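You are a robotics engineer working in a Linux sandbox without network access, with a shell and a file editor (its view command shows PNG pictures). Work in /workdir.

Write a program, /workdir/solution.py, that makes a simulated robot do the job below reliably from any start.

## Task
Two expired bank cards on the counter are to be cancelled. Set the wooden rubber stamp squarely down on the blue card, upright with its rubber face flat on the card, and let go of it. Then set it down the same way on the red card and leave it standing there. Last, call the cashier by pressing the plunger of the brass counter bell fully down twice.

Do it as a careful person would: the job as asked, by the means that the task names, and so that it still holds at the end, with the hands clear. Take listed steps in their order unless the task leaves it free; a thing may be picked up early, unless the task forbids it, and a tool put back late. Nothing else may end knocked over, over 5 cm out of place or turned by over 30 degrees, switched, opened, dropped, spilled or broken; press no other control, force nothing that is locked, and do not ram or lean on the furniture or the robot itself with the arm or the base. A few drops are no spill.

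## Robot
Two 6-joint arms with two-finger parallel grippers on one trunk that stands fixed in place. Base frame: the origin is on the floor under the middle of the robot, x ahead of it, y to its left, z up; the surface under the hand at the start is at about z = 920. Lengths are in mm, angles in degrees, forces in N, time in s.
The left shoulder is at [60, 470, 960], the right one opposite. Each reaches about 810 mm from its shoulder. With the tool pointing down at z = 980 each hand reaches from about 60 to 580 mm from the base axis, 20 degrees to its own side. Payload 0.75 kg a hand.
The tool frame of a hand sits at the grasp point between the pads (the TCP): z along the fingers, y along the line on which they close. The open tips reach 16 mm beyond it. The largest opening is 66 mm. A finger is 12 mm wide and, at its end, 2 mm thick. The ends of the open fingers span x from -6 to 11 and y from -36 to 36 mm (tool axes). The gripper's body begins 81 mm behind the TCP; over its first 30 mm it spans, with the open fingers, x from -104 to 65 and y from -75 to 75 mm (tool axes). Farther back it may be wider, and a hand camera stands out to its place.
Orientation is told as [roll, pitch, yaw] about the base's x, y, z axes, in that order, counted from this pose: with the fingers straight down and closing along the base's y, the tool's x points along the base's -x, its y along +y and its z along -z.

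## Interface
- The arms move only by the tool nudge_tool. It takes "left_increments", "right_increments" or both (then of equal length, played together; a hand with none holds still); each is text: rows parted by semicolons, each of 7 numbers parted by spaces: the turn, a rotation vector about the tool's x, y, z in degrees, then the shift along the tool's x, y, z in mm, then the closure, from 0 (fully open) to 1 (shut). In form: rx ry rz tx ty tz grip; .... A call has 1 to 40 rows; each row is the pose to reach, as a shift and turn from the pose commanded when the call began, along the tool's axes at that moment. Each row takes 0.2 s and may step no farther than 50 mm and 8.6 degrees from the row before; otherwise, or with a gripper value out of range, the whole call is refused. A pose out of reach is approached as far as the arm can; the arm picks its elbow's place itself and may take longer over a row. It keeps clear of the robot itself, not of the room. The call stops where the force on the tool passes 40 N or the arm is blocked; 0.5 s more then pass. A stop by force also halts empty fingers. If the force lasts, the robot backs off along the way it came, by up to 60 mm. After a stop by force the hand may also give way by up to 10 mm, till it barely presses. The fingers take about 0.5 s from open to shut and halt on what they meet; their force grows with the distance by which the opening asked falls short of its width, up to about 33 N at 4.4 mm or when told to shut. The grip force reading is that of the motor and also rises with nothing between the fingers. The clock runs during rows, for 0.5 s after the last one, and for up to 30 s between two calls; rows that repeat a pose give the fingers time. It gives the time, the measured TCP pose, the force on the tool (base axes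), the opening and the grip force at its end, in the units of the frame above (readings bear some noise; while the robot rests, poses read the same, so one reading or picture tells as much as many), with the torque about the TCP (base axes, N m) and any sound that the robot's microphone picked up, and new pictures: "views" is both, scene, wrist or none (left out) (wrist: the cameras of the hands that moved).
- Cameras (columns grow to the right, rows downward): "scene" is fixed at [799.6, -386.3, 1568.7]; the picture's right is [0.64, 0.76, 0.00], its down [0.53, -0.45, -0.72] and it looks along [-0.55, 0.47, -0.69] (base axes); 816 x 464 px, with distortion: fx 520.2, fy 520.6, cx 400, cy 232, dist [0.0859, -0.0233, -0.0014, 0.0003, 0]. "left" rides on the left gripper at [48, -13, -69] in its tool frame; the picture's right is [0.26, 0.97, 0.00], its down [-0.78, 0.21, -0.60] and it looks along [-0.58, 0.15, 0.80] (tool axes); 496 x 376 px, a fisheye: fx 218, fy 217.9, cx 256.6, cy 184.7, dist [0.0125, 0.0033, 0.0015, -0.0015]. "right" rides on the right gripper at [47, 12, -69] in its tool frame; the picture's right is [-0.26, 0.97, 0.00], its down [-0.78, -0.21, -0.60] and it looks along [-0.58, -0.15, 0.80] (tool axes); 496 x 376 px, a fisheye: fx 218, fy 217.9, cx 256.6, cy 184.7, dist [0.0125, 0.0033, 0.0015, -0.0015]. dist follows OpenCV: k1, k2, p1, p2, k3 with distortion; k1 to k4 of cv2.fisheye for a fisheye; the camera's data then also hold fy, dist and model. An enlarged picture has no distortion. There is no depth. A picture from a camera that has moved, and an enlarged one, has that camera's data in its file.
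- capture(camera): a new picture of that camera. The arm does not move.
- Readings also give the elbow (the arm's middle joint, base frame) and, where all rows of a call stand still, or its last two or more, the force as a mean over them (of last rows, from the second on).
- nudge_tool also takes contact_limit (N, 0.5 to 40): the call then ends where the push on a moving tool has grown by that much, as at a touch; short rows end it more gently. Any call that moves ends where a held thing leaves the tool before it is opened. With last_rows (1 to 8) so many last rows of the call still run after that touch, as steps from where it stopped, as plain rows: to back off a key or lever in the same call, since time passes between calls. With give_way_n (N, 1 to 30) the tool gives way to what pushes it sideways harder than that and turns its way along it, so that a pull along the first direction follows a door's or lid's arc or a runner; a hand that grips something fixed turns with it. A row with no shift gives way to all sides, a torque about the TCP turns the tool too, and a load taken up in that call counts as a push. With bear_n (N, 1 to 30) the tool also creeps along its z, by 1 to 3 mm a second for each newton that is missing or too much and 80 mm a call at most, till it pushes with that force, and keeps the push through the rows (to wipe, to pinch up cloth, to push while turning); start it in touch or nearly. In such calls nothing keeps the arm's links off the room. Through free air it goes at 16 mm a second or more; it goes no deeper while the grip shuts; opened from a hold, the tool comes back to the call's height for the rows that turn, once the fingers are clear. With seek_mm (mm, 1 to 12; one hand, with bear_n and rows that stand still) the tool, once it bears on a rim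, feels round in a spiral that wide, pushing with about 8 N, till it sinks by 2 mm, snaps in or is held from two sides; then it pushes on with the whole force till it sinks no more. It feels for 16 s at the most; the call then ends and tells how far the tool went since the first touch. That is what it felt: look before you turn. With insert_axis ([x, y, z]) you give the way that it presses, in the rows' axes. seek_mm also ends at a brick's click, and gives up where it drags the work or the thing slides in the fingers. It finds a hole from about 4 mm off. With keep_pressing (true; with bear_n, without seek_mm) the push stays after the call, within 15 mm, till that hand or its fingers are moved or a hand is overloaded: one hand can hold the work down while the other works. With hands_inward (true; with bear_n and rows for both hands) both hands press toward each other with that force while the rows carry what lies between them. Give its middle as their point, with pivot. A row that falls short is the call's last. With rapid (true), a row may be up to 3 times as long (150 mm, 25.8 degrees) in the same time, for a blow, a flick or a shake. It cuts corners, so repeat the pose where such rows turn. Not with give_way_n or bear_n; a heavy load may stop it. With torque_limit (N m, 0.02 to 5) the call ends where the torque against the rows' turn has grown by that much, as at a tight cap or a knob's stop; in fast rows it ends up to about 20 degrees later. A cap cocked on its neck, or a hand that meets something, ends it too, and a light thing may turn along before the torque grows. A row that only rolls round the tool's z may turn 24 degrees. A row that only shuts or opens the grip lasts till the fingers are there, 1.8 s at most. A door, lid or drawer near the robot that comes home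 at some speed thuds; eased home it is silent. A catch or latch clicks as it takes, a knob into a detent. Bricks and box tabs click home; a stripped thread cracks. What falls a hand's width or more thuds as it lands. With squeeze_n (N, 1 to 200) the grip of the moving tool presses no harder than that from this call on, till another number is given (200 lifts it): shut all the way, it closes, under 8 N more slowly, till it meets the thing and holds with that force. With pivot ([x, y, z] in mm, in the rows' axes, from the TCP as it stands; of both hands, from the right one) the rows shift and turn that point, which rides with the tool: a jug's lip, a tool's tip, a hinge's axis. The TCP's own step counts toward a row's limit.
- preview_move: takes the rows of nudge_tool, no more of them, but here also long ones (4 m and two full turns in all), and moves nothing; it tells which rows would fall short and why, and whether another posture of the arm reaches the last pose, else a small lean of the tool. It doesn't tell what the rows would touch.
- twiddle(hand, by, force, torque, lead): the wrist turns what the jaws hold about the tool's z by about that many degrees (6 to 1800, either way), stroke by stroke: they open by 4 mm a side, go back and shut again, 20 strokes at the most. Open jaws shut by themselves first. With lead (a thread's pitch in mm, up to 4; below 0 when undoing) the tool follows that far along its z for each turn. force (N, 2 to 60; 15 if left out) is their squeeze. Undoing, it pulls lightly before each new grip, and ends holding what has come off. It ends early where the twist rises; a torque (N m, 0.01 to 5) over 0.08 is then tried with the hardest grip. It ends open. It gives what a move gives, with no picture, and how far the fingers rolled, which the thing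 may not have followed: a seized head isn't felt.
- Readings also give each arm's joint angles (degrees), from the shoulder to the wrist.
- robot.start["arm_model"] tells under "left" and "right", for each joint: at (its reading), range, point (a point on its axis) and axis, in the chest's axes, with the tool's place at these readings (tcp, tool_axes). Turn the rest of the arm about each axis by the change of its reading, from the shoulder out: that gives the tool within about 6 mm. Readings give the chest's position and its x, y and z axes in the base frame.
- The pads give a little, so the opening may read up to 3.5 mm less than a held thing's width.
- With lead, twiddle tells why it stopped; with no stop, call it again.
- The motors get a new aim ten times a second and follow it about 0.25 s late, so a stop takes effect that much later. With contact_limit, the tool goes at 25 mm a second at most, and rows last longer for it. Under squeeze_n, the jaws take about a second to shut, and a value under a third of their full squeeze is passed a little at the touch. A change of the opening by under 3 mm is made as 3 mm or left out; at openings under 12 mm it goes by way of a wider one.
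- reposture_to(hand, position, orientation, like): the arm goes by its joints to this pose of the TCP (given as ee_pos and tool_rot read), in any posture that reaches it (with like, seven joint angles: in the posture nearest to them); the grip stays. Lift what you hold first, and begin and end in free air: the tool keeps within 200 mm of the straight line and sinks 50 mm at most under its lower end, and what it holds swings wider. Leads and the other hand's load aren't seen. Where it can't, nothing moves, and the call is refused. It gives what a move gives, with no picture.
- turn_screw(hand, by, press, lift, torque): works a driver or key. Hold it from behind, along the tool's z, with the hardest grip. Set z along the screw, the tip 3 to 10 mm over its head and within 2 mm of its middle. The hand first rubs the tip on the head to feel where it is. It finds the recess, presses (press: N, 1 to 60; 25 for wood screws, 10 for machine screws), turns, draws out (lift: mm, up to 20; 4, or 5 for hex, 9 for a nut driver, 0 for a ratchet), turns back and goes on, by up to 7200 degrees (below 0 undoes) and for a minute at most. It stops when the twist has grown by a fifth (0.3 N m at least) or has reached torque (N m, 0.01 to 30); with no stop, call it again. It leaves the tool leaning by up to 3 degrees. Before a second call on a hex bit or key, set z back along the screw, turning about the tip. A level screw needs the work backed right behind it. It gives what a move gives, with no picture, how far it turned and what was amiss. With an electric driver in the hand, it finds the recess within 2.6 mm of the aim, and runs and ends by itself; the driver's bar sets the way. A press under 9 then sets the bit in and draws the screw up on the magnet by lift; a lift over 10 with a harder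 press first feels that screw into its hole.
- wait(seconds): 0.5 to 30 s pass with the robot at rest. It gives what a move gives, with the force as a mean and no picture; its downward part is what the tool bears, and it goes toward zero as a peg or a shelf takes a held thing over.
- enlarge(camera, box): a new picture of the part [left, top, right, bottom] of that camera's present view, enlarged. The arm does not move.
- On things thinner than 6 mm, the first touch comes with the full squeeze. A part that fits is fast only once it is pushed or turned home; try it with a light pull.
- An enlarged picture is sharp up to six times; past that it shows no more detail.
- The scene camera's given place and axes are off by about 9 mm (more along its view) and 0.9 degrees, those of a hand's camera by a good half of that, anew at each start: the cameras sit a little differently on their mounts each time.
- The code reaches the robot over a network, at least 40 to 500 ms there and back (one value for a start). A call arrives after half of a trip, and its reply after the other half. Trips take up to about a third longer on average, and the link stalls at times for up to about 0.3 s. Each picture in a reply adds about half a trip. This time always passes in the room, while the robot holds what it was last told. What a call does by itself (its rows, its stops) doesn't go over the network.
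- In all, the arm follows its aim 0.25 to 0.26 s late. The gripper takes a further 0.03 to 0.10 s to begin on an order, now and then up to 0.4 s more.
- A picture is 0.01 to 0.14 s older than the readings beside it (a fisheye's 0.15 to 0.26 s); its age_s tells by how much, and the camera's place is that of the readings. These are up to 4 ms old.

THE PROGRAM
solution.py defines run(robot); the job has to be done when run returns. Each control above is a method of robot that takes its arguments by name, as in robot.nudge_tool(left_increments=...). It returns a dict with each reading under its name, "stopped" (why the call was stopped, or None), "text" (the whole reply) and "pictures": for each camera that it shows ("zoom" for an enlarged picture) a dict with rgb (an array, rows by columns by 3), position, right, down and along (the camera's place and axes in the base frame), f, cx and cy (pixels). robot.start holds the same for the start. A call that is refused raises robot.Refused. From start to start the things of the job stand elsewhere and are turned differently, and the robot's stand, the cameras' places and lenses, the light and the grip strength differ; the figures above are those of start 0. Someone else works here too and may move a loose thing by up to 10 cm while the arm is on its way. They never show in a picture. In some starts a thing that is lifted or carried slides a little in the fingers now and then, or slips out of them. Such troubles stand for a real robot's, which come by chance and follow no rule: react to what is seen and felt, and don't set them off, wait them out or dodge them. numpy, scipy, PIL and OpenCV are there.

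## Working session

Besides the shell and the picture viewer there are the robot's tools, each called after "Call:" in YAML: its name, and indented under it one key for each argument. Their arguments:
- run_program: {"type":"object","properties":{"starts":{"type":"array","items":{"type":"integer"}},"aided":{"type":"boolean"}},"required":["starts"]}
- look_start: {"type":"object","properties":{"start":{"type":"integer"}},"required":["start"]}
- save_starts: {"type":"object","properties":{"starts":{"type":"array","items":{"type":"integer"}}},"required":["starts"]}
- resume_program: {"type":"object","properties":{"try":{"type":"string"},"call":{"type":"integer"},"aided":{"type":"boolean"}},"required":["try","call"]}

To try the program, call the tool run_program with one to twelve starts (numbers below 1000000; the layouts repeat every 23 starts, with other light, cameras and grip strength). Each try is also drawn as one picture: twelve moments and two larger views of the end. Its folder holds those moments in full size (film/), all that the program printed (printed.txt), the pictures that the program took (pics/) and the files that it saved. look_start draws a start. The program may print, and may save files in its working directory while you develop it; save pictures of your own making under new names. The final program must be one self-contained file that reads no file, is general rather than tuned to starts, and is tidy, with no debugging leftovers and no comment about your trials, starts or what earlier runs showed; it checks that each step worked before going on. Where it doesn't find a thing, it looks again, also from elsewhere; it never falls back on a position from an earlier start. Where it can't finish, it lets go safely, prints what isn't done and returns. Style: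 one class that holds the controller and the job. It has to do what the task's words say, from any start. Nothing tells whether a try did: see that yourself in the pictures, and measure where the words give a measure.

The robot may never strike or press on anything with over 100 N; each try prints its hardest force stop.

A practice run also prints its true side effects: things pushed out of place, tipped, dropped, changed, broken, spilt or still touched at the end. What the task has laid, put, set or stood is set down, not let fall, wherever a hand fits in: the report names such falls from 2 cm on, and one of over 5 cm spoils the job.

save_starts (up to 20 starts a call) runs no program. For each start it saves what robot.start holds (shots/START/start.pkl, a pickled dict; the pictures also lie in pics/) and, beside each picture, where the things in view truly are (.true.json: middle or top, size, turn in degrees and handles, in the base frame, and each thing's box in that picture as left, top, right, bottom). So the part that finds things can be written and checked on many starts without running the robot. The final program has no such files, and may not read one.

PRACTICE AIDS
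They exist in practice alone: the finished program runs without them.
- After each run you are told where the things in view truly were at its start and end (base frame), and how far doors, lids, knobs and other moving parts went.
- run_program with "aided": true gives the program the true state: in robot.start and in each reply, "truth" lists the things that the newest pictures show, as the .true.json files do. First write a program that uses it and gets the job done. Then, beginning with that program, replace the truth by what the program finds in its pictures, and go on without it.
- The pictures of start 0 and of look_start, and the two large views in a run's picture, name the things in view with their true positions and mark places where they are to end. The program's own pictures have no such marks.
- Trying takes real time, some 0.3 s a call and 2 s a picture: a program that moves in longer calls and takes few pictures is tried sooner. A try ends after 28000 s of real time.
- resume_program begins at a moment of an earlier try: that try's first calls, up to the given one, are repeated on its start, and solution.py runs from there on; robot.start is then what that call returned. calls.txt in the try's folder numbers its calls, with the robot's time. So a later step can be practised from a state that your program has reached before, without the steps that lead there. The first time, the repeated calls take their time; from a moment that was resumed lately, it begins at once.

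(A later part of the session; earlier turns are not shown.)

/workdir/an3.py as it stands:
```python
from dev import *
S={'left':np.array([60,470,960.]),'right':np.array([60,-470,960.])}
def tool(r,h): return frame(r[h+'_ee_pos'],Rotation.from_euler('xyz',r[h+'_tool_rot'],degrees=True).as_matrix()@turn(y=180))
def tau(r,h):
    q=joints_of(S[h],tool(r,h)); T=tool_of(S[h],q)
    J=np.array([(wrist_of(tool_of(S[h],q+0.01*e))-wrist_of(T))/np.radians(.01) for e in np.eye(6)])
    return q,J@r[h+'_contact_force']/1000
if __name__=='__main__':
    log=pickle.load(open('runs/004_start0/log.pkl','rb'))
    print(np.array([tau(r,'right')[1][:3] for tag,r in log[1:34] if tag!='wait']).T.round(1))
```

```bash
cd /workdir && cat src/job.py
```

```text
class Clerk:
    """The controller of both arms, and the job. A step that goes wrong raises RuntimeError."""

    def __init__(self, robot):
        start = robot.start
        self.robot, self.readings = robot, dict(start)
        self.shoulder = {hand: np.add(start["arm_model"][hand]["point"][1], start["chest position"])
                         for hand in SIDE}
        self.aim = {hand: self.tool(hand) for hand in SIDE}
        self.gap = dict.fromkeys(SIDE, FULL_GAP)
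        self.mount = {hand: inverse(self.tool(hand)) @ camera_pose(start["pictures"][hand]) for hand in SIDE}
        self.scene_camera = camera_pose(start["pictures"]["scene"])
        self.calibrated = set()
        self.places = {}
        self.grip = None  # the tool's pose in the frame of the stamp, while that is held
        self.picked_at = None
        self.clicks = self.presses = 0
        self.to_do = ["blue card", "red card", "bell"]

    # ------------------------------------------------------------ moving

    def tool(self, hand):
        rotation = Rotation.from_euler("xyz", self.readings[hand + "_tool_rot"], degrees=True)
        return frame(self.readings[hand + "_ee_pos"], rotation.as_matrix() @ turn(y=180))

    def play(self, hand, aims, gaps=None):
        """Command a series of poses and finger gaps."""
        rows = list(zip(aims, itertools.repeat(self.gap[hand]) if gaps is None else gaps))
        for first in range(0, len(rows), 40):
            back, lines = inverse(self.aim[hand]), []
            for aim, gap in rows[first:first + 40]:
                step = back @ aim
                numbers = np.r_[turn_of(step[:3, :3]), step[:3, 3], 1 - gap / FULL_GAP]
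                lines.append(" ".join(f"{number:.3f}" for number in numbers))
            reply = self.robot.nudge_tool(**{hand + "_increments": ";".join(lines)})
            self.readings.update(reply)
            self.aim[hand], self.gap[hand] = aim, gap
            self.clicks += "click" in str(reply.get("heard"))
            if reply["stopped"]:
                self.aim[hand] = self.tool(hand)
                raise RuntimeError(reply["stopped"])

    def follow(self, hand, path, touching=False):
        """Take the tool through poses, aiming each joint ahead by as much as it will trail."""
        shoulder = self.shoulder[hand]
        start = turning_point = joints_of(shoulder, self.tool(hand))
        lag = joints_of(shoulder, self.aim[hand]) - start
        last_ways = np.sign(lag - usual_lag(start, 0))
        unusual = lag - usual_lag(start, last_ways)
        ways, aims = np.zeros(6), [self.aim[hand]]
        for pose in path:
            joints = joints_of(shoulder, pose)
            moved = np.abs(joints - turning_point) > 0.12
            ways = np.where(moved, np.sign(joints - turning_point), ways)
            turning_point = np.where(moved, joints, turning_point)
            kept = unusual * (ways == last_ways) * (unusual * ways > 0) * np.exp(-np.abs(joints - start) / 2)
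            aims.append(tool_of(shoulder, joints + np.where(ways, usual_lag(joints, ways) + kept, lag)))
        self.play(hand, in_rows(aims + aims[-1:]))
        if not touching and (np.abs(joints - start)[1:3] > 3).all():
            miss = joints_of(shoulder, self.tool(hand)) - joints
            self.aim[hand] = tool_of(shoulder, joints_of(shoulder, aims[-1]) + 0.25 * miss)
        if np.linalg.norm(difference(self.tool(hand), pose)[:3]) > 35:
            raise RuntimeError(f"the {hand} hand did not get where it was sent")

    def move(self, hand, goal, speed=12.0, touching=False):
        """Go in a straight line, at up to speed mm a row."""
        start = self.tool(hand)
        change = difference(goal, start)
        shares = eased(max(np.linalg.norm(change[:3]) / speed, np.linalg.norm(change[3:]) / 5))
        self.follow(hand, [changed(start, change * share) for share in shares], touching)

    def travel(self, hand, goal):
        """Go by the joints from one high pose to another, without dipping between."""
        shoulder, start = self.shoulder[hand], self.tool(hand)
        first, last = joints_of(shoulder, start), joints_of(shoulder, within_reach(shoulder, goal))
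        path = [tool_of(shoulder, first + share * (last - first)) for share in eased(np.abs(last - first).max() / 6)]
        for pose in path:
            pose[2, 3] = max(pose[2, 3], min(start[2, 3], goal[2, 3]))
        self.follow(hand, [within_reach(shoulder, pose) for pose in path])

    def push_down(self, hand, way):
        """Aim lower by way, and tell how far the tool sank."""
        height = self.tool(hand)[2, 3]
        self.play(hand, [shifted(self.aim[hand], [0, 0, -way * share]) for share in (0.5, 1, 1)])
        return height - self.tool(hand)[2, 3]

    def set_fingers(self, hand, gaps):
        self.play(hand, [self.aim[hand]] * len(gaps), gaps)

    def back_off(self, hand):
        """Draw the hand back along its fingers till it is above everything that stands near."""
        tool = self.tool(hand)
        way = (COUNTER_Z + 140 - tool[2, 3]) / max(-tool[2, 2], 0.5)
        if way > 5:
            near, far = (within_reach(self.shoulder[hand], backed(tool, step)) for step in (min(way, 45), way))
            self.move(hand, near)
            self.move(hand, far, 20)

    def park(self, hand):
        """Bring a hand to rest beside the work, keeping level where something may overhang it."""
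        side = SIDE[hand]
        rest = frame([220, 330 * side, 1110], tool_rotation(-35 * side, 10))
        tool = self.tool(hand)
        if side * tool[1, 3] > 360:
            for y in (tool[1, 3], rest[1, 3]):
                self.move(hand, frame([rest[0, 3], y, tool[2, 3]], tool[:3, :3]), 25)
        if np.linalg.norm(difference(self.tool(hand), rest)) > 20:
            self.back_off(hand)
            self.travel(hand, rest)

    # ------------------------------------------------------------ looking

    def camera(self, camera):
        return self.tool(camera) @ self.mount[camera] if camera in SIDE else self.scene_camera

    def wide_view(self, camera):
        return make_view(self.robot.capture(camera=camera)["pictures"][camera], self.camera(camera))

    def close_view(self, camera, things):
        """An enlarged view round things at given poses; None if the camera doesn't face them."""
        picture, eye = self.robot.start["pictures"][camera], self.camera(camera)
        points = np.vstack([apply(inverse(eye) @ pose, outline(KIND[name], (inverse(pose) @ eye)[:3, 3])[:, :3])
                            for name, pose in things.items()])
        points = points[unit(points)[:, 2] > 0.5]
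        if len(points) < 30:
            return None
        pixels = pixels_of(picture, points)
        margin = min(28 * picture["f"] / np.linalg.norm(points.mean(0)), 30)
        box = np.clip([pixels.min(0) - margin, pixels.max(0) + margin], 0, picture["rgb"].shape[1::-1])
        if np.ptp(box, axis=0).min() < 2 * margin:
            return None
        reply = self.robot.enlarge(camera=camera, box=box.astype(int).ravel().tolist())
        return make_view(reply["pictures"]["zoom"], eye)

    def calibrate(self, hand):
        """Find where a hand's camera truly sits, from how it sees the open fingers."""
        if hand in self.calibrated:
            return
        view, fingers = dict(self.wide_view(hand), pose=self.mount[hand]), np.eye(4)
        for spread in (5.0, 4.0, 3.0):
            fingers, shares = locate(view, "fingers", frame(fingers[:3, 3]), np.repeat([spread, 0.35], 3))
        if shares.min() > 0.55:
            self.mount[hand] = inverse(fingers) @ self.mount[hand]
            self.calibrated.add(hand)

    def measure(self, camera, name, guess, doubt=ROUGH):
        """The pose of a thing near a guess, noted as its place; None if it isn't seen there."""
        view = self.close_view(camera, {name: guess})
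        stamp = None if name == "stamp" else self.places.get("stamp")
        pose = view and recognise(view, name, guess, doubt, stamp)
        if pose is not None:
            self.places[name] = at_rest(pose)
        return pose

    def scan(self, camera, names, area=WORK_AREA):
        """Search an area for things, and check each likely place in an enlarged view."""
        view = self.wide_view(camera)
        if camera in SIDE:
            below, height = view["pose"][:2, 3], view["pose"][2, 3] - COUNTER_Z
            area = np.clip(area, below - 1.3 * height, below + 1.3 * height)
        if np.ptp(area, axis=0).min() < 10:
            return
        for name in names:
            for guess in self.likely_places(view, name, area):
                if self.measure(camera, name, guess) is not None:
                    break

    def likely_places(self, view, name, area):
        origin = frame([0, 0, -COUNTER_Z])
        upright = [frame(rotation=turn(z=yaw)) for yaw in np.arange(0, 1 if name == "bell" else 180, 7.5)]
        other = self.places.get(OTHER_CARD.get(name))
        for guess in search(view, KIND[name], area, upright, 6 if name in OTHER_CARD else 2):
            colour = card_shown(view, guess) if name in OTHER_CARD else name
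            if colour == name or colour == "pale" and other is not None and distance(guess, other) > 50:
                yield guess
        if name == "stamp":
            yield from search(view, "stamp", area, [origin @ lying((0, 0), way) for way in range(0, 360, 8)], 3)

    def survey(self, needed):
        """Find the things afresh: with the scene camera, then with the hands from several places."""
        self.places = {}
        lookouts = [None, ("right", -200), ("left", 130), ("right", -30), ("right", -340), ("left", 250)]
        for lookout in lookouts:
            cameras = ["scene"]
            if lookout:
                hand, y = lookout
                self.make_room_for(hand)
                self.travel(hand, frame([400, y, 1100], tool_rotation(-35 * SIDE[hand], 15)))
                self.calibrate(hand)
                cameras.append(hand)
            for camera in cameras:
                order = ("stamp", "bell", "red card", "blue card", "red card")
                self.scan(camera, (name for name in order if name not in self.places))
                if all(name in self.places for name in [*self.to_do, "stamp"]):
                    return
        for name in needed:
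            if name not in self.places:
                raise RuntimeError(f"the {name} was not found")

    def look_again(self, name, cameras):
        """Look for a thing at its place and round about; the place stays if it is out of sight."""
        place = self.places.get(name)
        if place is None or any(self.measure(camera, name, place) is not None for camera in cameras):
            return
        for camera in cameras:
            if self.places[name] is place:
                self.scan(camera, [name], place[:2, 3] + [[-130], [130]])

    def look_at_load(self, hand, others=()):
        """Measure how the stamp sits in the fingers. Gives the view and the stamp's pose."""
        self.check_hold(hand)
        tool = self.tool(hand)
        guesses = [tool @ frame(rotation=turn(y=swing)) @ inverse(self.grip) for swing in (0, 14, -14, 28, -28)]
        view = self.close_view(hand, dict(others, stamp=guesses[0]))
        for guess in guesses:
            stamp = view and recognise(view, "stamp", guess, np.array([5.0, 5, 5, 4, 4, 4]))
            if stamp is not None:
                self.grip, self.places["stamp"] = inverse(stamp) @ tool, stamp
                return view, stamp
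        raise RuntimeError("the stamp does not show in the fingers")

    def check_hold(self, hand):
        if not 20 < self.readings[hand + "_finger_gap"] < 36:
            raise RuntimeError("the fingers are not holding the knob")

    # ------------------------------------------------------------ planning

    def cost(self, hand, tool, obstacle, slack=0.0):
        """How bad a tool pose is, for the arm and for what stands round the hand."""
        cost = strain(self.shoulder[hand], tool, slack)
        if cost == np.inf:
            return cost
        points = apply(tool, HAND_POINTS)
        if points[:, 2].min() < COUNTER_Z + 5 and not slack:
            return np.inf
        return cost + self.nearness(points, obstacle)

    def nearness(self, points, obstacle):
        """A cost for points near a thing, or low down beyond the counter that is known to be free."""
        free = max(place[0, 3] for place in self.places.values()) + 30
        beyond = np.max(points[points[:, 2] < COUNTER_Z + 115, 0], initial=free) - free
        cost = (beyond / 12) ** 2
        if obstacle in self.places:
            local = apply(inverse(self.places[obstacle]), points)
            solid = in_bell if obstacle == "bell" else in_stamp
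            cost += sum(price for margin, price in ((3, 60), (8, 10), (14, 3), (22, 1)) if solid(local, margin).any())
        return cost

    def route(self, hand, grip, start, goal):
        """The cost and the tool poses of the best low way for the stamp from start to goal."""
        change = difference(goal, start)
        across = np.r_[unit(change[[1, 0]] * [1, -1]), 0]
        best = np.inf, None
        for bulge in (0, 35, -35, 70, -70, 110, -110):
            shares = eased(max((np.linalg.norm(change[:3]) + abs(bulge)) / 16, np.linalg.norm(change[3:]) / 5.5))
            stamps = [shifted(changed(start, change * share), across * bulge * np.sin(np.pi * share))
                      for share in shares]
            costs = [self.cost(hand, stamp @ grip, "bell", 1) + self.nearness(apply(stamp, FACE_POINTS), "bell")
                     for stamp in stamps]
            cost = max(costs) + np.mean(costs) + abs(bulge) / 25
            if cost < best[0]:
                best = cost, [stamp @ grip for stamp in stamps]
        return best

    def plan_grip(self, goals):
        """The easiest hand, grip and goal for moving the stamp, or None."""
        stamp, lift, options = self.places["stamp"], [0, 0, CARRY_HEIGHT], []
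        leans, pad = (range(0, 50, 5), (2.5, 0, -2)) if tilt_of(stamp) < 45 else (range(40, 95, 5), (3.5, 0, 6))
        for hand, heading, lean in itertools.product(SIDE, range(0, 360, 10), leans):
            grip = tool_on(KNOB_Z, heading, lean, pad)
            cost = self.cost(hand, stamp @ grip, "bell") + ((lean - 18) / 10) ** 2
            if cost < np.inf:
                options += [(cost + self.cost(hand, goal @ grip, "bell") + distance(stamp, goal) / 50, hand, grip, goal)
                            for goal in goals]
        for cost, hand, grip, goal in sorted(options, key=lambda option: option[0])[:20]:
            if cost < np.inf and self.route(hand, grip, shifted(stamp, lift), shifted(goal, lift))[1]:
                return hand, grip, goal
        return None

    def free_spots(self):
        """Places on the bare counter, between the things."""
        middles = np.array([place[:2, 3] for place in self.places.values()])
        others = np.array([place[:2, 3] for name, place in self.places.items() if name != "stamp"])
        low, high = middles.min(0) + [15, 0], middles.max(0) - [15, 0]
        spots = np.array(list(itertools.product(np.linspace(low[0], high[0], 4), np.linspace(low[1], high[1], 10))))
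        room = np.linalg.norm(spots[:, None] - others, axis=2).min(1)
        return spots[room >= min(75, np.median(room))]

    def plan_stopover(self, card):
        """A move that makes way for the stamping: standing the stamp up, or passing it to the other hand."""
        stamp, spots = self.places["stamp"], self.free_spots()
        if tilt_of(stamp) < 45:
            spots = spots[np.linalg.norm(spots - self.places[card][:2, 3], axis=1).argsort()]
            choices = ([on_counter(spot, yaw) for yaw in range(0, 360, 30)] for spot in spots)
        else:
            choices = ([on_counter(spot, yaw) for spot in spots for yaw in range(0, 360, 30)],
                       [lying(spot, 180 - np.clip(spot[1], -30, 30)) for spot in spots])
        for goals in choices:
            plan = self.plan_grip(goals)
            if plan:
                return plan
        raise RuntimeError("the stamp is out of reach")

    def plan_press(self):
        """The easiest hand and tool pose, in the bell's frame, for touching the plunger."""
        bell = self.places["bell"]
        touches = [(lean, tool_on(PLUNGER_TOP, heading, lean, SHUT_TIP))
                   for heading in range(0, 360, 10) for lean in range(5, 55, 5)]
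        options = [(self.cost(hand, shifted(bell @ touch, [0, 0, 15]), "stamp") + (lean / 15) ** 2, hand, touch)
                   for hand in SIDE for lean, touch in touches]
        cost, hand, touch = min(options, key=lambda option: option[0])
        if cost == np.inf:
            raise RuntimeError("the bell is out of reach")
        return hand, touch

    # ------------------------------------------------------------ handling

    def make_room_for(self, hand):
        self.park("left" if hand == "right" else "right")

    def hover(self, hand, name, offset):
        """Bring the open hand over a thing and measure it; the scene camera is brought to agree."""
        self.make_room_for(hand)
        self.gap[hand] = FULL_GAP
        tool = self.places[name] @ offset
        self.travel(hand, backed(tool, max(HOVER, (COUNTER_Z + 135 - tool[2, 3]) / -tool[2, 2])))
        self.calibrate(hand)
        if hand not in self.calibrated:
            raise RuntimeError(f"the {hand} fingers do not show clearly")
        pose = self.measure(hand, name, self.places[name])
        if pose is None:
            raise RuntimeError(f"the {name} is not where it was seen")
        other = self.measure("scene", name, self.places[name])
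        if other is not None:
            self.scene_camera[:2, 3] += pose[:2, 3] - other[:2, 3]
        self.places[name] = at_rest(pose)
        return pose

    def line_up(self, hand, name, pose, offset, tolerance):
        """Steer the tool by eye to a pose in a thing's frame. Gives the thing's pose as last seen."""
        for attempt in range(5):
            self.move(hand, within_reach(self.shoulder[hand], pose @ offset, 1))
            seen = self.measure(hand, name, pose, CLOSE)
            if seen is None or distance(seen, pose) > 15:
                raise RuntimeError(f"the {name} is not where it was seen")
            pose = seen
            miss = difference(self.tool(hand), pose @ offset)[:3] * [1, 1, 0.6]
            if np.linalg.norm(miss) < tolerance + 0.5 * attempt:
                return pose
        raise RuntimeError(f"the hand does not line up with the {name}")

    def pick_up(self, hand, stamp, grip):
        stamp = self.line_up(hand, "stamp", stamp, backed(grip, 50), 12)
        stamp = self.line_up(hand, "stamp", stamp, grip, 2.5)
        self.grip, self.picked_at = inverse(stamp) @ self.tool(hand), stamp
        self.set_fingers(hand, [54, 44, 38, 34, 30, 25, 15, 0, 0])
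        self.check_hold(hand)
        self.move(hand, shifted(self.tool(hand), [0, 0, CARRY_HEIGHT]), 8)
        self.look_at_load(hand)

    def carry(self, hand, goals):
        """Take the held stamp to above the easiest of the goals, and give that one."""
        stamp = self.tool(hand) @ inverse(self.grip)
        lift = [0, 0, CARRY_HEIGHT + self.picked_at[2, 3] - at_rest(self.picked_at)[2, 3]]
        routes = [(*self.route(hand, self.grip, stamp, shifted(goal, lift)), goal) for goal in goals]
        _, path, goal = min(routes, key=lambda route: route[0] + np.linalg.norm(difference(route[2], stamp)[3:]) / 30)
        if path is None:
            raise RuntimeError("there is no way to carry the stamp with this grip")
        self.follow(hand, path)
        self.check_hold(hand)
        return goal

    def stamp_over_card(self, hand, name, card, doubt):
        """The poses of the held stamp and of a card, from one picture; the card's is None if it doesn't show."""
        view, stamp = self.look_at_load(hand, {name: card})
        return stamp, recognise(view, name, card, doubt, stamp)

    def bring_over_card(self, hand, name):
        for _ in range(3):
            stamp, card = self.stamp_over_card(hand, name, self.carry(hand, both_ways(self.places[name])), ROUGH)
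            if card is not None:
                return stamp, card
            self.look_again(name, ["scene", hand])
        raise RuntimeError(f"the {name} is not where it was seen")

    def lower_on_card(self, hand, name):
        """Square the stamp up just above a card, then lower it till it is seen to stand flat."""
        stamp, card = self.bring_over_card(hand, name)
        landing = False
        for attempt in range(12):
            on_card = inverse(card) @ stamp
            aside, height, tilt = np.hypot(*on_card[:2, 3]), on_card[2, 3], tilt_of(on_card)
            if landing and aside < 7:
                sunk = self.push_down(hand, np.clip(height + 2, 3, 8))
                if height - sunk < 1 and sunk < 2 and tilt < 4:
                    return card
            else:
                landing = height < 16 and max(aside, tilt, abs(yaw_of(on_card))) < 2.5 + 0.4 * attempt
                self.move(hand, card @ frame([0, 0, -1 if landing else 9]) @ self.grip, 5, landing)
            stamp, card = self.stamp_over_card(hand, name, card, CLOSE)
            if card is None:
                self.move(hand, shifted(self.tool(hand), [0, 0, 15]))
                (stamp, card), landing = self.bring_over_card(hand, name), False
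        raise RuntimeError(f"the stamp does not come to stand on the {name}")

    def lower_on_counter(self, hand):
        """Level the stamp where it is, and lower it till the counter stops it."""
        stamp = self.tool(hand) @ inverse(self.grip)
        floor = self.picked_at[2, 3] - at_rest(self.picked_at)[2, 3]
        self.move(hand, shifted(at_rest(stamp), [0, 0, floor + 2]) @ self.grip, 5, True)
        held_back = 0.0
        for _ in range(8):
            held_back += 3 - self.push_down(hand, 3)
            if held_back > 6:
                break

    def let_go(self, hand):
        gap = self.readings[hand + "_finger_gap"]
        self.set_fingers(hand, np.minimum(gap + np.array([0, 4, 8, 16, 30, 66, 66]), FULL_GAP))
        self.grip = None

    def check_on_card(self, hand, name, card):
        view = self.close_view(hand, {"stamp": card, name: card})
        stamp = view and recognise(view, "stamp", card, ROUGH)
        card = None if stamp is None else recognise(view, name, stamp, CLOSE, stamp)
        if card is None:
            raise RuntimeError(f"the stamp is not seen on the {name}")
        self.places.update({"stamp": at_rest(stamp), name: at_rest(card)})
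        on_card = inverse(card) @ stamp
        if tilt_of(on_card) > 10 or (np.abs(apply(on_card, FACE_POINTS)[:, :2]) > CARD_HALF - 3).any():
            raise RuntimeError(f"the stamp does not stand squarely on the {name}")

    def press(self, hand, top):
        """Press the plunger to its stop from the tool pose that touches it, and count the ring."""
        clicks = self.clicks
        try:
            self.move(hand, shifted(top, [0, 0, -PLUNGER_TRAVEL]), 5, True)
            for _ in range(6):
                rung = self.clicks > clicks
                if top[2, 3] - self.tool(hand)[2, 3] > PLUNGER_TRAVEL + 7:
                    break
                self.push_down(hand, 3)
                if rung:
                    break
        finally:
            self.presses += self.clicks > clicks
        self.move(hand, shifted(self.tool(hand), [0, 0, PLUNGER_TRAVEL + 15]), 8)
        if self.clicks == clicks:
            raise RuntimeError("the bell was not heard")

    # ------------------------------------------------------------ the job

    def stamp_card(self, name):
        for _ in range(4):
            direct = tilt_of(self.places["stamp"]) < 45 and self.plan_grip(both_ways(self.places[name]))
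            hand, grip, goal = direct or self.plan_stopover(name)
            stamp = self.hover(hand, "stamp", grip)
            for other in (name, "bell"):
                self.look_again(other, ["scene", hand])
            if direct and distance(goal, self.places[name]) > 35:
                continue
            self.pick_up(hand, stamp, grip)
            if direct:
                card = self.lower_on_card(hand, name)
                self.let_go(hand)
                self.back_off(hand)
                self.check_on_card(hand, name, card)
                return
            self.carry(hand, [goal])
            self.look_at_load(hand)
            self.lower_on_counter(hand)
            self.let_go(hand)
            self.back_off(hand)
            if self.measure(hand, "stamp", goal) is None:
                raise RuntimeError("the stamp is not where it was set down")
        raise RuntimeError(f"the {name} is out of reach")

    def ring_bell(self):
        hand, touch = self.plan_press()
        bell = self.hover(hand, "bell", touch)
        if not self.presses:
            self.look_again("stamp", ["scene"])
        self.set_fingers(hand, [40, 20, 0, 0])
        while self.presses < 2:
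            bell = self.line_up(hand, "bell", bell, shifted(touch, [0, 0, 15]), 2.5)
            self.press(hand, bell @ touch)

    def withdraw(self):
        """Put back what is held, and park both hands with open fingers."""
        for hand in sorted(SIDE, key=lambda hand: self.tool(hand)[2, 3]):
            if self.grip is not None and self.gap[hand] < FULL_GAP:
                if self.readings[hand + "_finger_gap"] > 8:
                    self.attempt(self.carry, hand, [at_rest(self.picked_at)])
                    self.attempt(self.lower_on_counter, hand)
                self.let_go(hand)
            self.park(hand)
            if self.gap[hand] < FULL_GAP:
                self.set_fingers(hand, [FULL_GAP] * 3)

    def attempt(self, action, *arguments):
        """Run an action and tell whether it went through."""
        try:
            action(*arguments)
        except (RuntimeError, self.robot.Refused) as trouble:
            print(f"Setback: {trouble}")
            return False
        return True

    def next_step(self, afresh):
        name = self.to_do[0]
        needed = [name] if name == "bell" else [name, "stamp"]
        if afresh or name not in self.places:
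            self.withdraw()
            self.survey(needed)
        if name == "bell":
            self.ring_bell()
        else:
            self.stamp_card(name)
        self.to_do.remove(name)

    def work(self):
        for hand in SIDE:
            self.calibrate(hand)
        setbacks, went_well = 0, False
        while self.to_do and setbacks < 8:
            went_well = self.attempt(self.next_step, not went_well)
            setbacks += not went_well
        for _ in range(3):
            if self.attempt(self.withdraw):
                break
        for name in self.to_do:
            print(f"Not done: ringing the bell twice (rung {self.presses} times)" if name == "bell"
                  else f"Not done: stamping the {name}")


def run(robot):
    Clerk(robot).work()
```

```bash
cd /workdir && cat src/vis.py src/devtail.py
```

```text
# ---------------------------------------------------------------- outlines
# An outline is an array of rows: a point, the edge's direction there, the part.

def ring(radius, z, count):
    angle = np.linspace(0, 2 * np.pi, count, endpoint=False)
    cos, sin, zero = np.cos(angle), np.sin(angle), np.zeros(count)
    return np.c_[radius * cos, radius * sin, zero + z, -sin, cos, zero]


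def line(start, end, spacing=3.0):
    count = max(1, int(np.linalg.norm(end - start) / spacing))
    points = start + np.outer((np.arange(count) + 0.5) / count, end - start)
    return np.c_[points, np.tile(unit(end - start), (count, 1))]


def in_stamp(points, margin):
    radial, z = np.hypot(points[..., 0], points[..., 1]), points[..., 2]
    beyond = np.abs(points - [0, 0, BLOCK_Z]) - (BLOCK_HALF - BLOCK_ROUNDING)
    block = np.linalg.norm(np.maximum(beyond, 0), axis=-1) < BLOCK_ROUNDING + margin
    neck = radial < np.interp(z, NECK[:, 1], NECK[:, 0], left=-99, right=-99) + margin
    knob = (np.hypot(radial, z - KNOB_Z) < KNOB_RADIUS + margin) & (z < CAP_Z + margin)
    return block | neck | knob


def in_bell(points, margin):
    radial, z = np.hypot(points[..., 0], points[..., 1]), points[..., 2]
    base = radial < np.interp(z, BELL_RINGS[:, 1], BELL_RINGS[:, 0], right=-99) + margin
    dome = np.hypot(radial, z - DOME_Z) < DOME_RADIUS + margin
    head = (radial < PLUNGER_RADIUS + margin) & (np.abs(z - PLUNGER_TOP + 2) < 2 + margin)
    return base | dome | head


def in_sight(points, eye, solid, margin=-0.3):
    steps = np.r_[1:10:1.5, 12:120:4][:, None, None]
    return ~solid(points + steps * unit(eye - points), margin).any(axis=0)


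def block_outline(eye):
    """The contour of a box with rounded edges."""
    inner, axes, pieces = BLOCK_HALF - BLOCK_ROUNDING, np.eye(3), []
    for axis, signs in itertools.product(range(3), itertools.product((-1, 1), repeat=2)):
        outward = np.insert(signs, axis, 0)
        middle = outward * inner + [0, 0, BLOCK_Z]
        normal = unit(np.cross(axes[axis], eye - middle))
        normal *= np.sign(normal @ outward)
        if (normal * outward >= 0).all():
            middle = middle + BLOCK_ROUNDING * normal
            pieces.append(line(middle - inner * axes[axis], middle + inner * axes[axis]))
    return np.vstack(pieces)


def ball_outline(eye, radius, z, low, high):
    """The contour of a ball on the z axis, between two heights."""
    sight = eye - [0, 0, z]
    sine = radius / np.linalg.norm(sight)
    across = unit(np.cross(sight, [0.01, 0, 1]))
    axes = np.array([across, np.cross(unit(sight), across), unit(sight)])
    rows = ring(radius * np.sqrt(max(1 - sine ** 2, 0)), radius * sine, 32)
    rows = np.c_[rows[:, :3] @ axes + [0, 0, z], rows[:, 3:] @ axes]
    return rows[(rows[:, 2] > low) & (rows[:, 2] < high)]


def handle_outline(eye):
    """The rims of the knob's cap and of the neck's foot, and the contours of knob and neck."""
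    pieces = [ring(CAP_RADIUS, CAP_Z, 32), ring(*NECK[0], 16),
              ball_outline(eye, KNOB_RADIUS, KNOB_Z, NECK[-1, 1], CAP_Z)]
    for (r0, z0), (r1, z1) in zip(NECK, NECK[1:]):
        cosine = (r0 + (r1 - r0) / (z1 - z0) * (eye[2] - z0)) / max(np.hypot(*eye[:2]), 1)
        for side in (-1, 1) if abs(cosine) < 0.9 else ():
            angle = np.arctan2(eye[1], eye[0]) + side * np.arccos(cosine)
            out = np.array([np.cos(angle), np.sin(angle), 0])
            pieces.append(line(r0 * out + [0, 0, z0], r1 * out + [0, 0, z1], 4.0))
    return np.vstack(pieces)


def dome_outline(eye):
    """The contours of the bell's foot and dome, and the rim between them."""
    foot, rim = (ring(radius, z, 40) for radius, z in BELL_RINGS)
    foot[foot[:, :2] @ eye[:2] > BELL_RINGS[0, 0] ** 2, 2] = 0
    return np.vstack([foot, rim, ball_outline(eye, DOME_RADIUS, DOME_Z, BELL_RINGS[1, 1], PLUNGER_TOP)])


def outline(kind, eye):
    """The edges of a thing that show from eye, all in the thing's own frame."""
    if kind == "stamp":
        parts, solid = [block_outline(eye), handle_outline(eye)], in_stamp
    elif kind == "bell":
        parts, solid = [dome_outline(eye), ring(PLUNGER_RADIUS, PLUNGER_TOP, 32)], in_bell
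    elif kind == "fingers":
        finger = np.vstack([line(*FINGER_CORNERS[list(ends)]) for ends in FINGER_EDGES])
        parts, solid = [finger, finger * [1, -1, 1, 1, -1, 1]], None
    else:
        corners = np.array([[1, 1, 0], [-1, 1, 0], [-1, -1, 0], [1, -1, 0]]) * np.r_[CARD_HALF, 0]
        sides = [line(corners[i - 1], corners[i]) for i in range(4)]
        parts, solid = [np.vstack(sides[0::2]), np.vstack(sides[1::2])], None
    rows = np.vstack([np.c_[part, np.full(len(part), i)] for i, part in enumerate(parts)])
    return rows[in_sight(rows[:, :3], eye, solid)] if solid else rows


# ---------------------------------------------------------------- pictures

def camera_pose(picture):
    axes = np.c_[picture["right"], picture["down"], picture["along"]]
    return frame(picture["position"], turn(*turn_of(axes)))


def lens(picture):
    """The camera matrix, the distortion and the OpenCV module that handles them."""
    matrix = np.array([[picture["f"], 0, picture["cx"]],
                       [0, picture.get("fy", picture["f"]), picture["cy"]], [0, 0, 1]])
    module = cv2.fisheye if picture.get("model") == "fisheye" else cv2
    return matrix, np.array(picture.get("dist", np.zeros(4)), float), module


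def pixels_of(picture, local_points):
    matrix, dist, module = lens(picture)
    points = np.array(local_points, float).reshape(-1, 1, 3)
    points[..., 2] = np.maximum(points[..., 2], 1.0)
    return module.projectPoints(points, np.zeros(3), np.zeros(3), matrix, dist)[0][:, 0]


def rays_of(picture, pixels):
    matrix, dist, module = lens(picture)
    flat = module.undistortPoints(np.array(pixels, float).reshape(-1, 1, 2), matrix, dist)[:, 0]
    return unit(np.c_[flat, np.ones(len(flat))])


def chart(local_points, f):
    """Stereographic picture coordinates, which serve for every kind of lens."""
    rays = unit(local_points)
    return 2 * f * rays[..., :2] / (1 + rays[..., 2:])


def edge_keys(spots, ahead):
    """Place and direction of edges as points whose distance tells how alike they are."""
    angle = 2 * np.arctan2(*(ahead - spots).T[::-1])
    return np.c_[spots, 10 * np.cos(angle), 10 * np.sin(angle)]


def make_view(picture, pose):
    """A picture with its camera's pose and its colour edges, found to a part of a pixel."""
    lab = cv2.cvtColor(picture["rgb"].astype(np.float32) / 255, cv2.COLOR_RGB2Lab)
    smooth = cv2.GaussianBlur(lab, (0, 0), 1.0)
    gx, gy = (cv2.Sobel(smooth, cv2.CV_32F, *order, scale=1 / 8) for order in ((1, 0), (0, 1)))
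    xx, yy, xy = (gx * gx).sum(2), (gy * gy).sum(2), (gx * gy).sum(2)
    strength = np.sqrt(np.hypot(xx - yy, 2 * xy))
    angle = 0.5 * np.arctan2(*(cv2.GaussianBlur(m, (0, 0), 1.0) for m in (2 * xy, xx - yy)))
    nx, ny = np.cos(angle), np.sin(angle)
    row, column = np.indices(strength.shape, dtype=np.float32)
    before, after, *flanks = (cv2.remap(strength, column + s * nx, row + s * ny, cv2.INTER_LINEAR)
                              for s in (-1, 1, -3, 3))
    grain = cv2.blur(np.minimum(np.abs(strength - cv2.medianBlur(strength, 5)), 0.6), (25, 25))
    peak = (strength > before) & (strength >= after)
    peak &= strength - np.minimum(*flanks) > np.maximum(6 * grain, 0.6)
    peak &= np.hypot(column - picture["cx"], row - picture["cy"]) < (
        1.1 * picture["f"] if picture.get("model") == "fisheye" else np.inf)
    peak[:2] = peak[-2:] = peak[:, :2] = peak[:, -2:] = False
    peak[0, 0] = not peak.any()
    offset = 0.5 * (after - before)[peak] / np.maximum((2 * strength - before - after)[peak], 1e-6)
    normal = np.c_[nx[peak], ny[peak]]
    pixels = np.c_[column[peak], row[peak]] + np.clip(offset, -1, 1)[:, None] * normal
    rays, ahead = rays_of(picture, pixels), rays_of(picture, pixels + normal[:, ::-1] * [-1, 1])
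    keys = edge_keys(chart(rays, picture["f"]), chart(ahead, picture["f"]))
    return dict(picture, pose=pose, lab=smooth, rays=rays, ahead=ahead, tree=cKDTree(keys))


def search(view, kind, area, rests, count=4):
    """Likely poses of a thing on the counter: its outline slides over the edges, seen from above.

    area holds two corners; rests are the ways the thing may lie, as poses at the origin.
    """
    eye, bins, step = view["pose"][:3, 3] - [0, 0, COUNTER_Z], 12, 2.0

    def dropped(rays):
        return eye[:2] + rays[:, :2] * eye[2] / np.maximum(-rays[:, 2:], 1e-3)

    def direction(rays, ahead):
        along = dropped(ahead) - dropped(rays)
        return np.arctan2(along[:, 1], along[:, 0]) * bins / np.pi

    corners = area + [[-55], [55]]
    corners = np.r_[corners, eye[:2] + (corners - eye[:2]) * eye[2] / max(eye[2] - 78, eye[2] / 2)]
    origin, size = corners.min(0), np.ceil(np.ptp(corners, axis=0)).astype(int)
    rays, ahead = (view[key] @ view["pose"][:3, :3].T for key in ("rays", "ahead"))
    cells, angles = np.rint(dropped(rays) - origin).astype(int), direction(rays, ahead)
    within = ((cells > 5) & (cells < size - 6)).all(1)
    nearness = np.empty((bins, *size), np.float32)
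    for k in range(bins):
        blank = np.ones(size, np.uint8)
        blank[tuple(cells[within & (np.abs(wrapped(angles - k, bins)) < 1.1)].T)] = 0
        nearness[k] = np.exp(-0.5 * (np.minimum(cv2.distanceTransform(blank, cv2.DIST_L2, 3), 20) / 2.0) ** 2)
        nearness[k] -= 0.7 * cv2.blur(nearness[k], (41, 41))

    xs, ys = (np.arange(low, high, step) for low, high in area.T)
    scores = np.zeros((len(rests), len(xs), len(ys)), np.float32)
    tiles = [np.array_split(np.arange(len(v)), int(np.ptp(v) / (0.45 * eye[2])) + 1) for v in (xs, ys)]
    for (k, rest), i, j in itertools.product(enumerate(rests), *tiles):
        middle = np.array([xs[i].mean(), ys[j].mean(), 0])
        pose = shifted(rest, middle)
        edges = outline(kind, apply(inverse(pose), eye))[::2]
        rays = apply(pose, edges[:, :3]) - eye
        which = np.rint(direction(rays, rays + edges[:, 3:6] @ pose[:3, :3].T)).astype(int) % bins
        spot, gain = dropped(rays) - origin, eye[2] / np.maximum(-rays[:, 2:], 1)
        u, v = (np.clip(np.rint(spot[:, [a]] + gain * (grid - middle[a])), 0, size[a] - 1).astype(int)
                for a, grid in enumerate((xs[i], ys[j])))
        scores[k, i[0]:i[-1] + 1, j[0]:j[-1] + 1] = nearness[
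            which[:, None, None], u[:, :, None], v[:, None, :]].mean(0)

    best, poses = scores.max(0), []
    for _ in range(count):
        i, j = np.unravel_index(best.argmax(), best.shape)
        poses.append(shifted(rests[scores[:, i, j].argmax()], [xs[i], ys[j], COUNTER_Z]))
        best[max(i - 3, 0):i + 4, max(j - 3, 0):j + 4] = -1
    return poses


def shown(view, points, stamp=None):
    """Which points lie within a view and are not hidden by the stamp at the given pose."""
    pixels = pixels_of(view, apply(inverse(view["pose"]), points))
    within = ((pixels > 2) & (pixels < np.subtract(view["rgb"].shape[1::-1], 3))).all(1)
    if stamp is None:
        return within
    return within & in_sight(apply(inverse(stamp), points), (inverse(stamp) @ view["pose"])[:3, 3], in_stamp, 1.5)


def seen_outline(view, kind, pose, stamp=None):
    edges = outline(kind, (inverse(pose) @ view["pose"])[:3, 3])
    return edges[shown(view, apply(pose, edges[:, :3]), stamp)] if len(edges) else edges


def outline_keys(view, edges, pose):
    local = inverse(view["pose"]) @ pose
    return edge_keys(*(chart(apply(local, edges[:, :3] + step * edges[:, 3:6]), view["f"]) for step in (0, 0.1)))


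def fit(view, kind, pose, guess, doubt, stamp=None):
    """Draw a thing's outline from a pose onto the nearest edges, mindful of the guess.

    Gives the new pose and, for each of the outline's two parts, the share that lies on edges.
    """
    f, to_camera, prior = view["f"], inverse(view["pose"]), 1 / np.square(doubt)
    pixels_per_mm = f / np.linalg.norm((to_camera @ guess)[:3, 3])
    for width in (2.5, 1.5, 0.8, 0.4, 0.2):
        width = max(width * pixels_per_mm, 0.8)
        edges = seen_outline(view, kind, pose, stamp)
        if len(edges) < 10:
            return guess, np.zeros(2)
        for _ in range(3):
            points, keys = apply(pose, edges[:, :3]), outline_keys(view, edges, pose)
            apart = view["tree"].data[view["tree"].query(keys)[1]] - keys
            angle = np.arctan2(keys[:, 3], keys[:, 2]) / 2
            normal = np.c_[-np.sin(angle), np.cos(angle)]
            miss = (apart[:, :2] * normal).sum(1)
            alike = (np.hypot(*apart[:, 2:].T) < 7) & (np.hypot(*apart[:, :2].T) < np.abs(miss) + 1 + width)
            weight = alike / (1 + (miss / width) ** 2) ** 2 / max(width, 1.5) ** 2
            slope = np.stack([((chart(apply(to_camera, points + 0.1 * axis), f) - keys[:, :2]) * normal).sum(1)
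                              for axis in np.eye(3)], axis=1) / 0.1
            slope = np.c_[slope, np.radians(np.cross(points - pose[:3, 3], slope))]
            pose = changed(pose, np.linalg.solve(slope.T * weight @ slope + np.diag(prior),
                                                 slope.T * weight @ miss - prior * difference(pose, guess)))
    hit = alike & (np.abs(miss) < max(1.0, 0.5 * pixels_per_mm))
    return pose, np.array([hit[edges[:, 6] == part].sum() / max((edges[:, 6] == part).sum(), 20)
                           for part in (0, 1)])


def locate(view, kind, guess, doubt, stamp=None):
    """The best fit near a guess that may be off by doubt (three shifts, three turns)."""
    edges = seen_outline(view, kind, guess, stamp)
    if len(edges) < 10:
        return guess, np.zeros(2)
    edges = edges[::len(edges) // 50 + 1]
    changes = np.random.default_rng(0).normal(size=(1200, 6)) * doubt
    turns = Rotation.from_rotvec(changes[:, 3:], degrees=True).as_matrix()
    poses = [frame(guess[:3, 3] + shift, m @ guess[:3, :3]) for shift, m in zip(changes[:, :3], turns)]
    limit = 5 + 3 * view["f"] / np.linalg.norm(guess[:3, 3] - view["pose"][:3, 3])
    apart = view["tree"].query([outline_keys(view, edges, pose) for pose in poses], distance_upper_bound=limit)[0]
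    likely = [guess] + [poses[i] for i in np.minimum(apart, limit).sum(1).argsort()[:6]]
    return max((fit(view, kind, pose, guess, doubt, stamp) for pose in likely),
               key=lambda found: found[1].sum() - 0.004 * np.square(difference(found[0], guess) / doubt).sum())


def card_shown(view, pose, stamp=None):
    """Which card the colours at a pose tell of: "pale" where glare hides them, None for no card."""
    spots = itertools.product(np.linspace(-0.9, 0.9, 16), np.linspace(-0.85, 0.85, 10), [0])
    points = apply(pose, np.array(list(spots)) * np.r_[CARD_HALF, 0])
    points = points[shown(view, points, stamp)]
    if len(points) < 10:
        return None
    column, row = np.rint(pixels_of(view, apply(inverse(view["pose"]), points))).astype(int).T
    red, yellow = np.percentile(view["lab"][row, column, 1], 85), np.percentile(view["lab"][row, column, 2], 15)
    if red > 25 and -0.7 * red < yellow < 0.8 * red:
        return "red card"
    if yellow < -max(12, red):
        return "blue card"
    return "pale" if yellow < 18 else None


def recognise(view, name, guess, doubt, stamp=None):
    """A thing's pose if the view clearly shows it near the guess, else None."""
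    pose, shares = locate(view, KIND[name], guess, doubt, stamp)
    if name in OTHER_CARD:
        clear = shares.min() > 0.45 and shares.sum() > 1.25 and card_shown(view, pose, stamp) in (name, "pale")
    else:
        clear = shares.min() > 0.3 and shares.sum() > 1.0
    return pose if clear else None



# ---- development harness
import pickle, time, traceback, sys
LOG = []
class Spy:
    def __init__(self, robot): self.r = robot; self.start = robot.start; self.Refused = robot.Refused
    def __getattr__(self, n):
        def call(**k):
            f = sys._getframe(1); st = []
            while f and f.f_code.co_name != 'work': st.append(f.f_code.co_name); f = f.f_back
            r = getattr(self.r, n)(**k); LOG.append(('call', n, k, r, st)); return r
        return call
_locate = locate
def locate(view, kind, guess, doubt, stamp=None):
    r = _locate(view, kind, guess, doubt, stamp); LOG.append(('locate', kind, guess, doubt, stamp, r, view['pose'])); return r
class Dev(Clerk):
    def follow(self, hand, path, touching=False):
        a, t = self.aim[hand], self.tool(hand)
        try: super().follow(hand, path, touching)
        finally: LOG.append(('follow', hand, t, a, path[-1], self.tool(hand), self.aim[hand], touching))
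    def attempt(self, action, *a):
        try: action(*a)
        except (RuntimeError, self.robot.Refused) as e:
            print('Setback:', str(e)[:120]); LOG.append(('setback', str(e))); return False
        return True
#HOOK
def run(robot):
    LOG.clear(); LOG.append(('start', robot.start))
    try: Dev(Spy(robot)).work()
    finally: pickle.dump(LOG, open('log.pkl', 'wb'))
```

```bash
cd /workdir && cat tr.py sm.py dev.py build.sh; python3 tr.py runs/007_start52 0 62
```

```text
from an3 import *
np.set_printoptions(precision=1,floatmode='fixed')
def f(a,n=1): return ' '.join(f'{x:.{n}f}' for x in np.ravel(a))
def trace(d,lo=0,hi=1e9):
    log=pickle.load(open(d+'/log.pkl','rb')); n=0
    for e in log[1:]:
        if e[0]=='call': n+=1
        if not lo<=n<=hi: continue
        if e[0]=='call':
            _,name,k,r,st=e; st=[s for s in st if s not in('play','follow','attempt','next_step','stamp_card','close_view','wide_view','<genexpr>','ring_bell')]
            T={t['name']:t for t in r.get('truth',[])}; s=T.get('rubber stamp'); p=T.get('bell plunger')
            if name=='nudge_tool':
                h=list(k)[0].split('_')[0]
                print(f"\n{n} {r['time_s']:.0f}s {h[0]} {'<'.join(st[:2])} [{f(r[h+'_ee_pos'],0)}] g{r[h+'_finger_gap']:.0f} Fz{r[h+'_contact_force'][2]:.0f}",(f"P {f(p['centre'],0)}" if p and ('press' in st) else f"S {f(s['centre'],0)} t{s['tilt']}" if s else ''),r.get('heard',''),(r['stopped'] or '')[:70],end='')
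            else: print(f" |{n}{k['camera'][0]}{'z' if name=='enlarge' else 'W'}",end='')
        elif e[0]=='locate': print(f" {e[1][:2]}({f(e[5][1],2)}; {f(difference(e[5][0],e[2])[:3],0)})",end='')
        elif e[0]=='follow': print(f" e({f(difference(e[5],e[4])[:3],0)})",end='')
        else: print('\n!!',e[1][:100],end='')
    print()
if __name__=='__main__': trace(sys.argv[1],*map(int,sys.argv[2:]))
from tr import *
for d in sorted(sum((glob.glob(f'runs/{a}_*') for a in sys.argv[1:]),[]),key=lambda d:(d[:8],int(d.split('start')[1]))):
    log=pickle.load(open(d+'/log.pkl','rb')); C=[e for e in log if e[0]=='call']; N=[e for e in C if e[1]=='nudge_tool']
    T={};moved=[];rel=[];tilt=0;cards=[];low=[];hands=''
    for i,e in enumerate([('call','',{},log[0][1],[])]+C):
        for t in e[3].get('truth',[]):
            n=t['name']
            if n=='bank card': n='card'+str(min(range(2),key=lambda k:np.linalg.norm(np.subtract(T['card%d'%k]['centre'],t['centre'])) if 'card%d'%k in T else 60))
            elif n not in('rubber stamp','counter bell','bell plunger'): continue
            if n in T and n!='bell plunger' and np.linalg.norm(np.subtract(T[n]['centre'],t['centre']))>5 and not(n=='rubber stamp' and {'carry','pick_up','lower_on_card','lower_on_counter'}&set(e[4]) and 'line_up' not in e[4]): moved.append((i,n[-5:],round(np.linalg.norm(np.subtract(T[n]['centre'],t['centre'])))))
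            T[n]=t
        s=T.get('rubber stamp')
        if s: tilt=max(tilt,s['tilt'])
        if 'let_go' in e[4] and s:
            c=min((T[k] for k in T if k[:4]=='card'),key=lambda c:np.linalg.norm(np.subtract(c['centre'],s['centre'])))
            rel.append(f"{list(e[2])[0][0]}{np.linalg.norm(np.subtract(c['centre'],s['centre'])[:2]):.0f}/{wrapped(c['yaw']-s['yaw'],180):.0f}°")
        if 'press' in e[4]: low.append(str(round(978-T['bell plunger']['centre'][2]) if 'bell plunger' in T else '')+('c' if e[3].get('heard') else ''))
    L=[e for e in log if e[0]=='locate']; bad=sum(e[5][1].sum()<1.25 for e in L)
    print(d.split('start')[1],f"{N[-1][3]['time_s']:.0f}s",len(C),' '.join(rel),'tilt',tilt,'bell',','.join(low),'look',sum('survey' in e[4] and 'park' not in e[4] for e in N),'weak',bad,moved or '',[e[1][:60] for e in log if e[0]=='setback'] or '')
import pickle,json,glob,time,sys
for _f in ('head','geom','vis','kin'): exec(open(f'/workdir/src/{_f}.py').read())
from mont import mont
np.set_printoptions(suppress=True,precision=2,linewidth=170)
def draw(view,kind,pose,im=None,col=(0,255,0),s=2,edges=False):
    if im is None:
        im=cv2.resize(view['rgb'][...,::-1],None,fx=s,fy=s,interpolation=cv2.INTER_CUBIC)
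        if edges:
            for u,v in (pixels_of(view,view['rays']*100)+.5)*s: im[int(np.clip(v,0,im.shape[0]-1)),int(np.clip(u,0,im.shape[1]-1))]=(255,0,0)
    e=outline(kind,apply(inverse(pose),view['pose'][:3,3]))
    for u,v in (pixels_of(view,apply(inverse(view['pose'])@pose,e[:,:3]))+.5)*s: cv2.circle(im,(int(u),int(v)),1+(s>1),col,-1)
    return im
def truths(things):
    out={};cards=['blue','red']
    for t in things:
        c=t['centre']
        if t['name']=='rubber stamp': out['stamp']=frame([c[0],c[1],c[2]-39],turn(z=t['yaw'])); out['tilt']=t['tilt']
        if t['name']=='bank card': out[cards.pop(0)]=on_counter(c,t['yaw'])
        if t['name']=='counter bell': out['bell']=on_counter(c)
    return out
UP=[frame(rotation=turn(z=a)) for a in np.arange(0,180,7.5)]
cd /workdir; cat src/{head,geom,vis,kin,job}.py > solution.py
[ "$1" = dev ] && cat src/devtail.py $2 >> solution.py; python3 -m py_compile solution.py
 |1lW fi(0.90 0.92; -4 -1 2) fi(0.90 0.92; -0 -0 0) fi(0.90 0.92; -0 -0 0) |2rW fi(0.81 0.83; -1 -2 3) fi(0.79 0.83; -0 -0 0) fi(0.79 0.83; -0 0 0)
3 5s l travel<park [222 330 1109] g66 Fz8 S 369 -23 959 t0   e(2 0 -1)
4 8s r travel<park [221 -330 1108] g66 Fz8 S 369 -23 959 t0   e(1 -0 -2) |5sW |6sz st(0.88 0.93; -3 1 -3) |7sz be(0.78 0.94; -1 0 -1) |8sz ca(1.00 1.00; -5 0 -7) |9sz ca(0.50 1.00; 7 7 9)
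10 16s r travel<hover [363 -35 1070] g66 Fz-6 S 369 -23 959 t0   e(1 0 -1) |11rz st(0.90 0.79; -10 -18 -3) |12sz st(0.86 0.99; 8 18 -4) |13sz ca(0.50 0.96; -3 -17 12) |14sz be(0.78 0.91; -8 -18 -1)
15 19s r move<line_up [360 -39 1025] g66 Fz5 S 369 -23 959 t0   e(-1 1 -0) |16rz st(0.91 0.81; 0 1 1)
17 22s r move<line_up [371 -26 978] g66 Fz4 S 369 -23 959 t0   e(0 -1 -2) |18rz st(0.96 0.79; 1 -0 0)
19 25s r set_fingers<pick_up [372 -25 978] g27 Fz9 S 369 -22 959 t0  
20 26s r move<pick_up [372 -25 999] g27 Fz-8 S 370 -23 980 t0   e(1 -0 -1) |21rz st(0.98 0.72; -0 -1 0)
22 36s r carry<bring_over_card [394 -416 999] g27 Fz0 S 393 -415 981 t2   e(-0 1 -0) |23rz st(0.85 0.65; -0 0 -0) ca(0.10 0.42; 0 -8 -0) |24sz ca(0.25 0.97; -5 -3 7) |25rz ca(0.10 0.43; 0 -7 -0) |26sW |27sz ca(0.50 0.98; 2 3 3)
28 39s r carry<bring_over_card [444 -425 998] g27 Fz-4 S 442 -424 980 t0   e(-2 -1 -2) |29rz st(0.93 0.64; 0 -0 0) ca(0.05 0.78; -3 -1 -3) |30sz ca(0.46 0.97; 2 1 4)
31 41s r carry<bring_over_card [447 -422 999] g27 Fz-2 S 445 -421 981 t1   e(-0 1 -1) |32rz st(0.83 0.65; -0 -0 -0) ca(0.05 0.57; -2 -2 -1) |33sz ca(0.46 0.92; -0 0 4)
!! the blue card is not where it was seen
34 50s r carry<withdraw [372 -26 998] g27 Fz-5 S 370 -24 979 t1  
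35 51s r carry<withdraw [372 -26 998] g27 Fz-5 S 370 -24 979 t1   e(1 -0 -2)
36 53s r move<lower_on_counter [372 -26 978] g27 Fz6 S 370 -23 959 t0   e(0 0 -1)
37 54s r push_down<lower_on_counter [373 -25 978] g27 Fz7 S 370 -23 959 t0  
38 56s r push_down<lower_on_counter [373 -24 978] g27 Fz15 S 371 -22 959 t0  
39 57s r push_down<lower_on_counter [373 -24 978] g27 Fz16 S 371 -21 959 t0  
40 59s r set_fingers<let_go [372 -26 967] g66 Fz3 S 371 -21 959 t0  
41 61s r move<back_off [363 -38 1010] g66 Fz-8 S 371 -21 959 t0   e(-1 1 1)
42 63s r move<back_off [356 -55 1062] g66 Fz-6 S 371 -21 959 t0   e(2 -1 2)
43 66s r travel<park [220 -330 1111] g66 Fz6 S 371 -21 959 t0   e(-0 1 1) |44sW |45sz st(0.84 0.95; -1 1 -2) |46sz be(0.80 0.94; -1 0 -1) |47sz ca(1.00 1.00; -5 0 -7) |48sz ca(0.50 1.00; 7 8 10)
49 74s r travel<hover [356 -50 1071] g66 Fz-6 S 371 -21 959 t0   e(0 1 0) |50rz st(0.91 0.79; -4 0 -3) |51sz st(0.84 0.99; 1 -0 -4) |52sz ca(0.50 0.96; -1 -1 8) |53sz be(0.78 0.94; -1 0 -1)
54 77s r move<line_up [360 -37 1022] g66 Fz6 S 371 -21 959 t0   e(-1 1 -4) |55rz st(0.93 0.82; 2 0 1)
56 80s r move<line_up [370 -22 977] g66 Fz6 S 371 -21 959 t0   e(-1 0 -2) |57rz st(1.00 0.79; 1 -0 -0)
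58 81s r move<line_up [374 -23 977] g66 Fz-4 S 371 -21 959 t0   e(1 -0 -2) |59rz st(0.98 0.79; -0 -0 1)
60 84s r set_fingers<pick_up [376 -23 979] g27 Fz-1 S 372 -22 960 t2  
61 86s r move<pick_up [376 -23 1000] g27 Fz-8 S 372 -23 981 t2   e(-0 -0 -1) |62rz st(0.96 0.71; -2 -1 -1)
```

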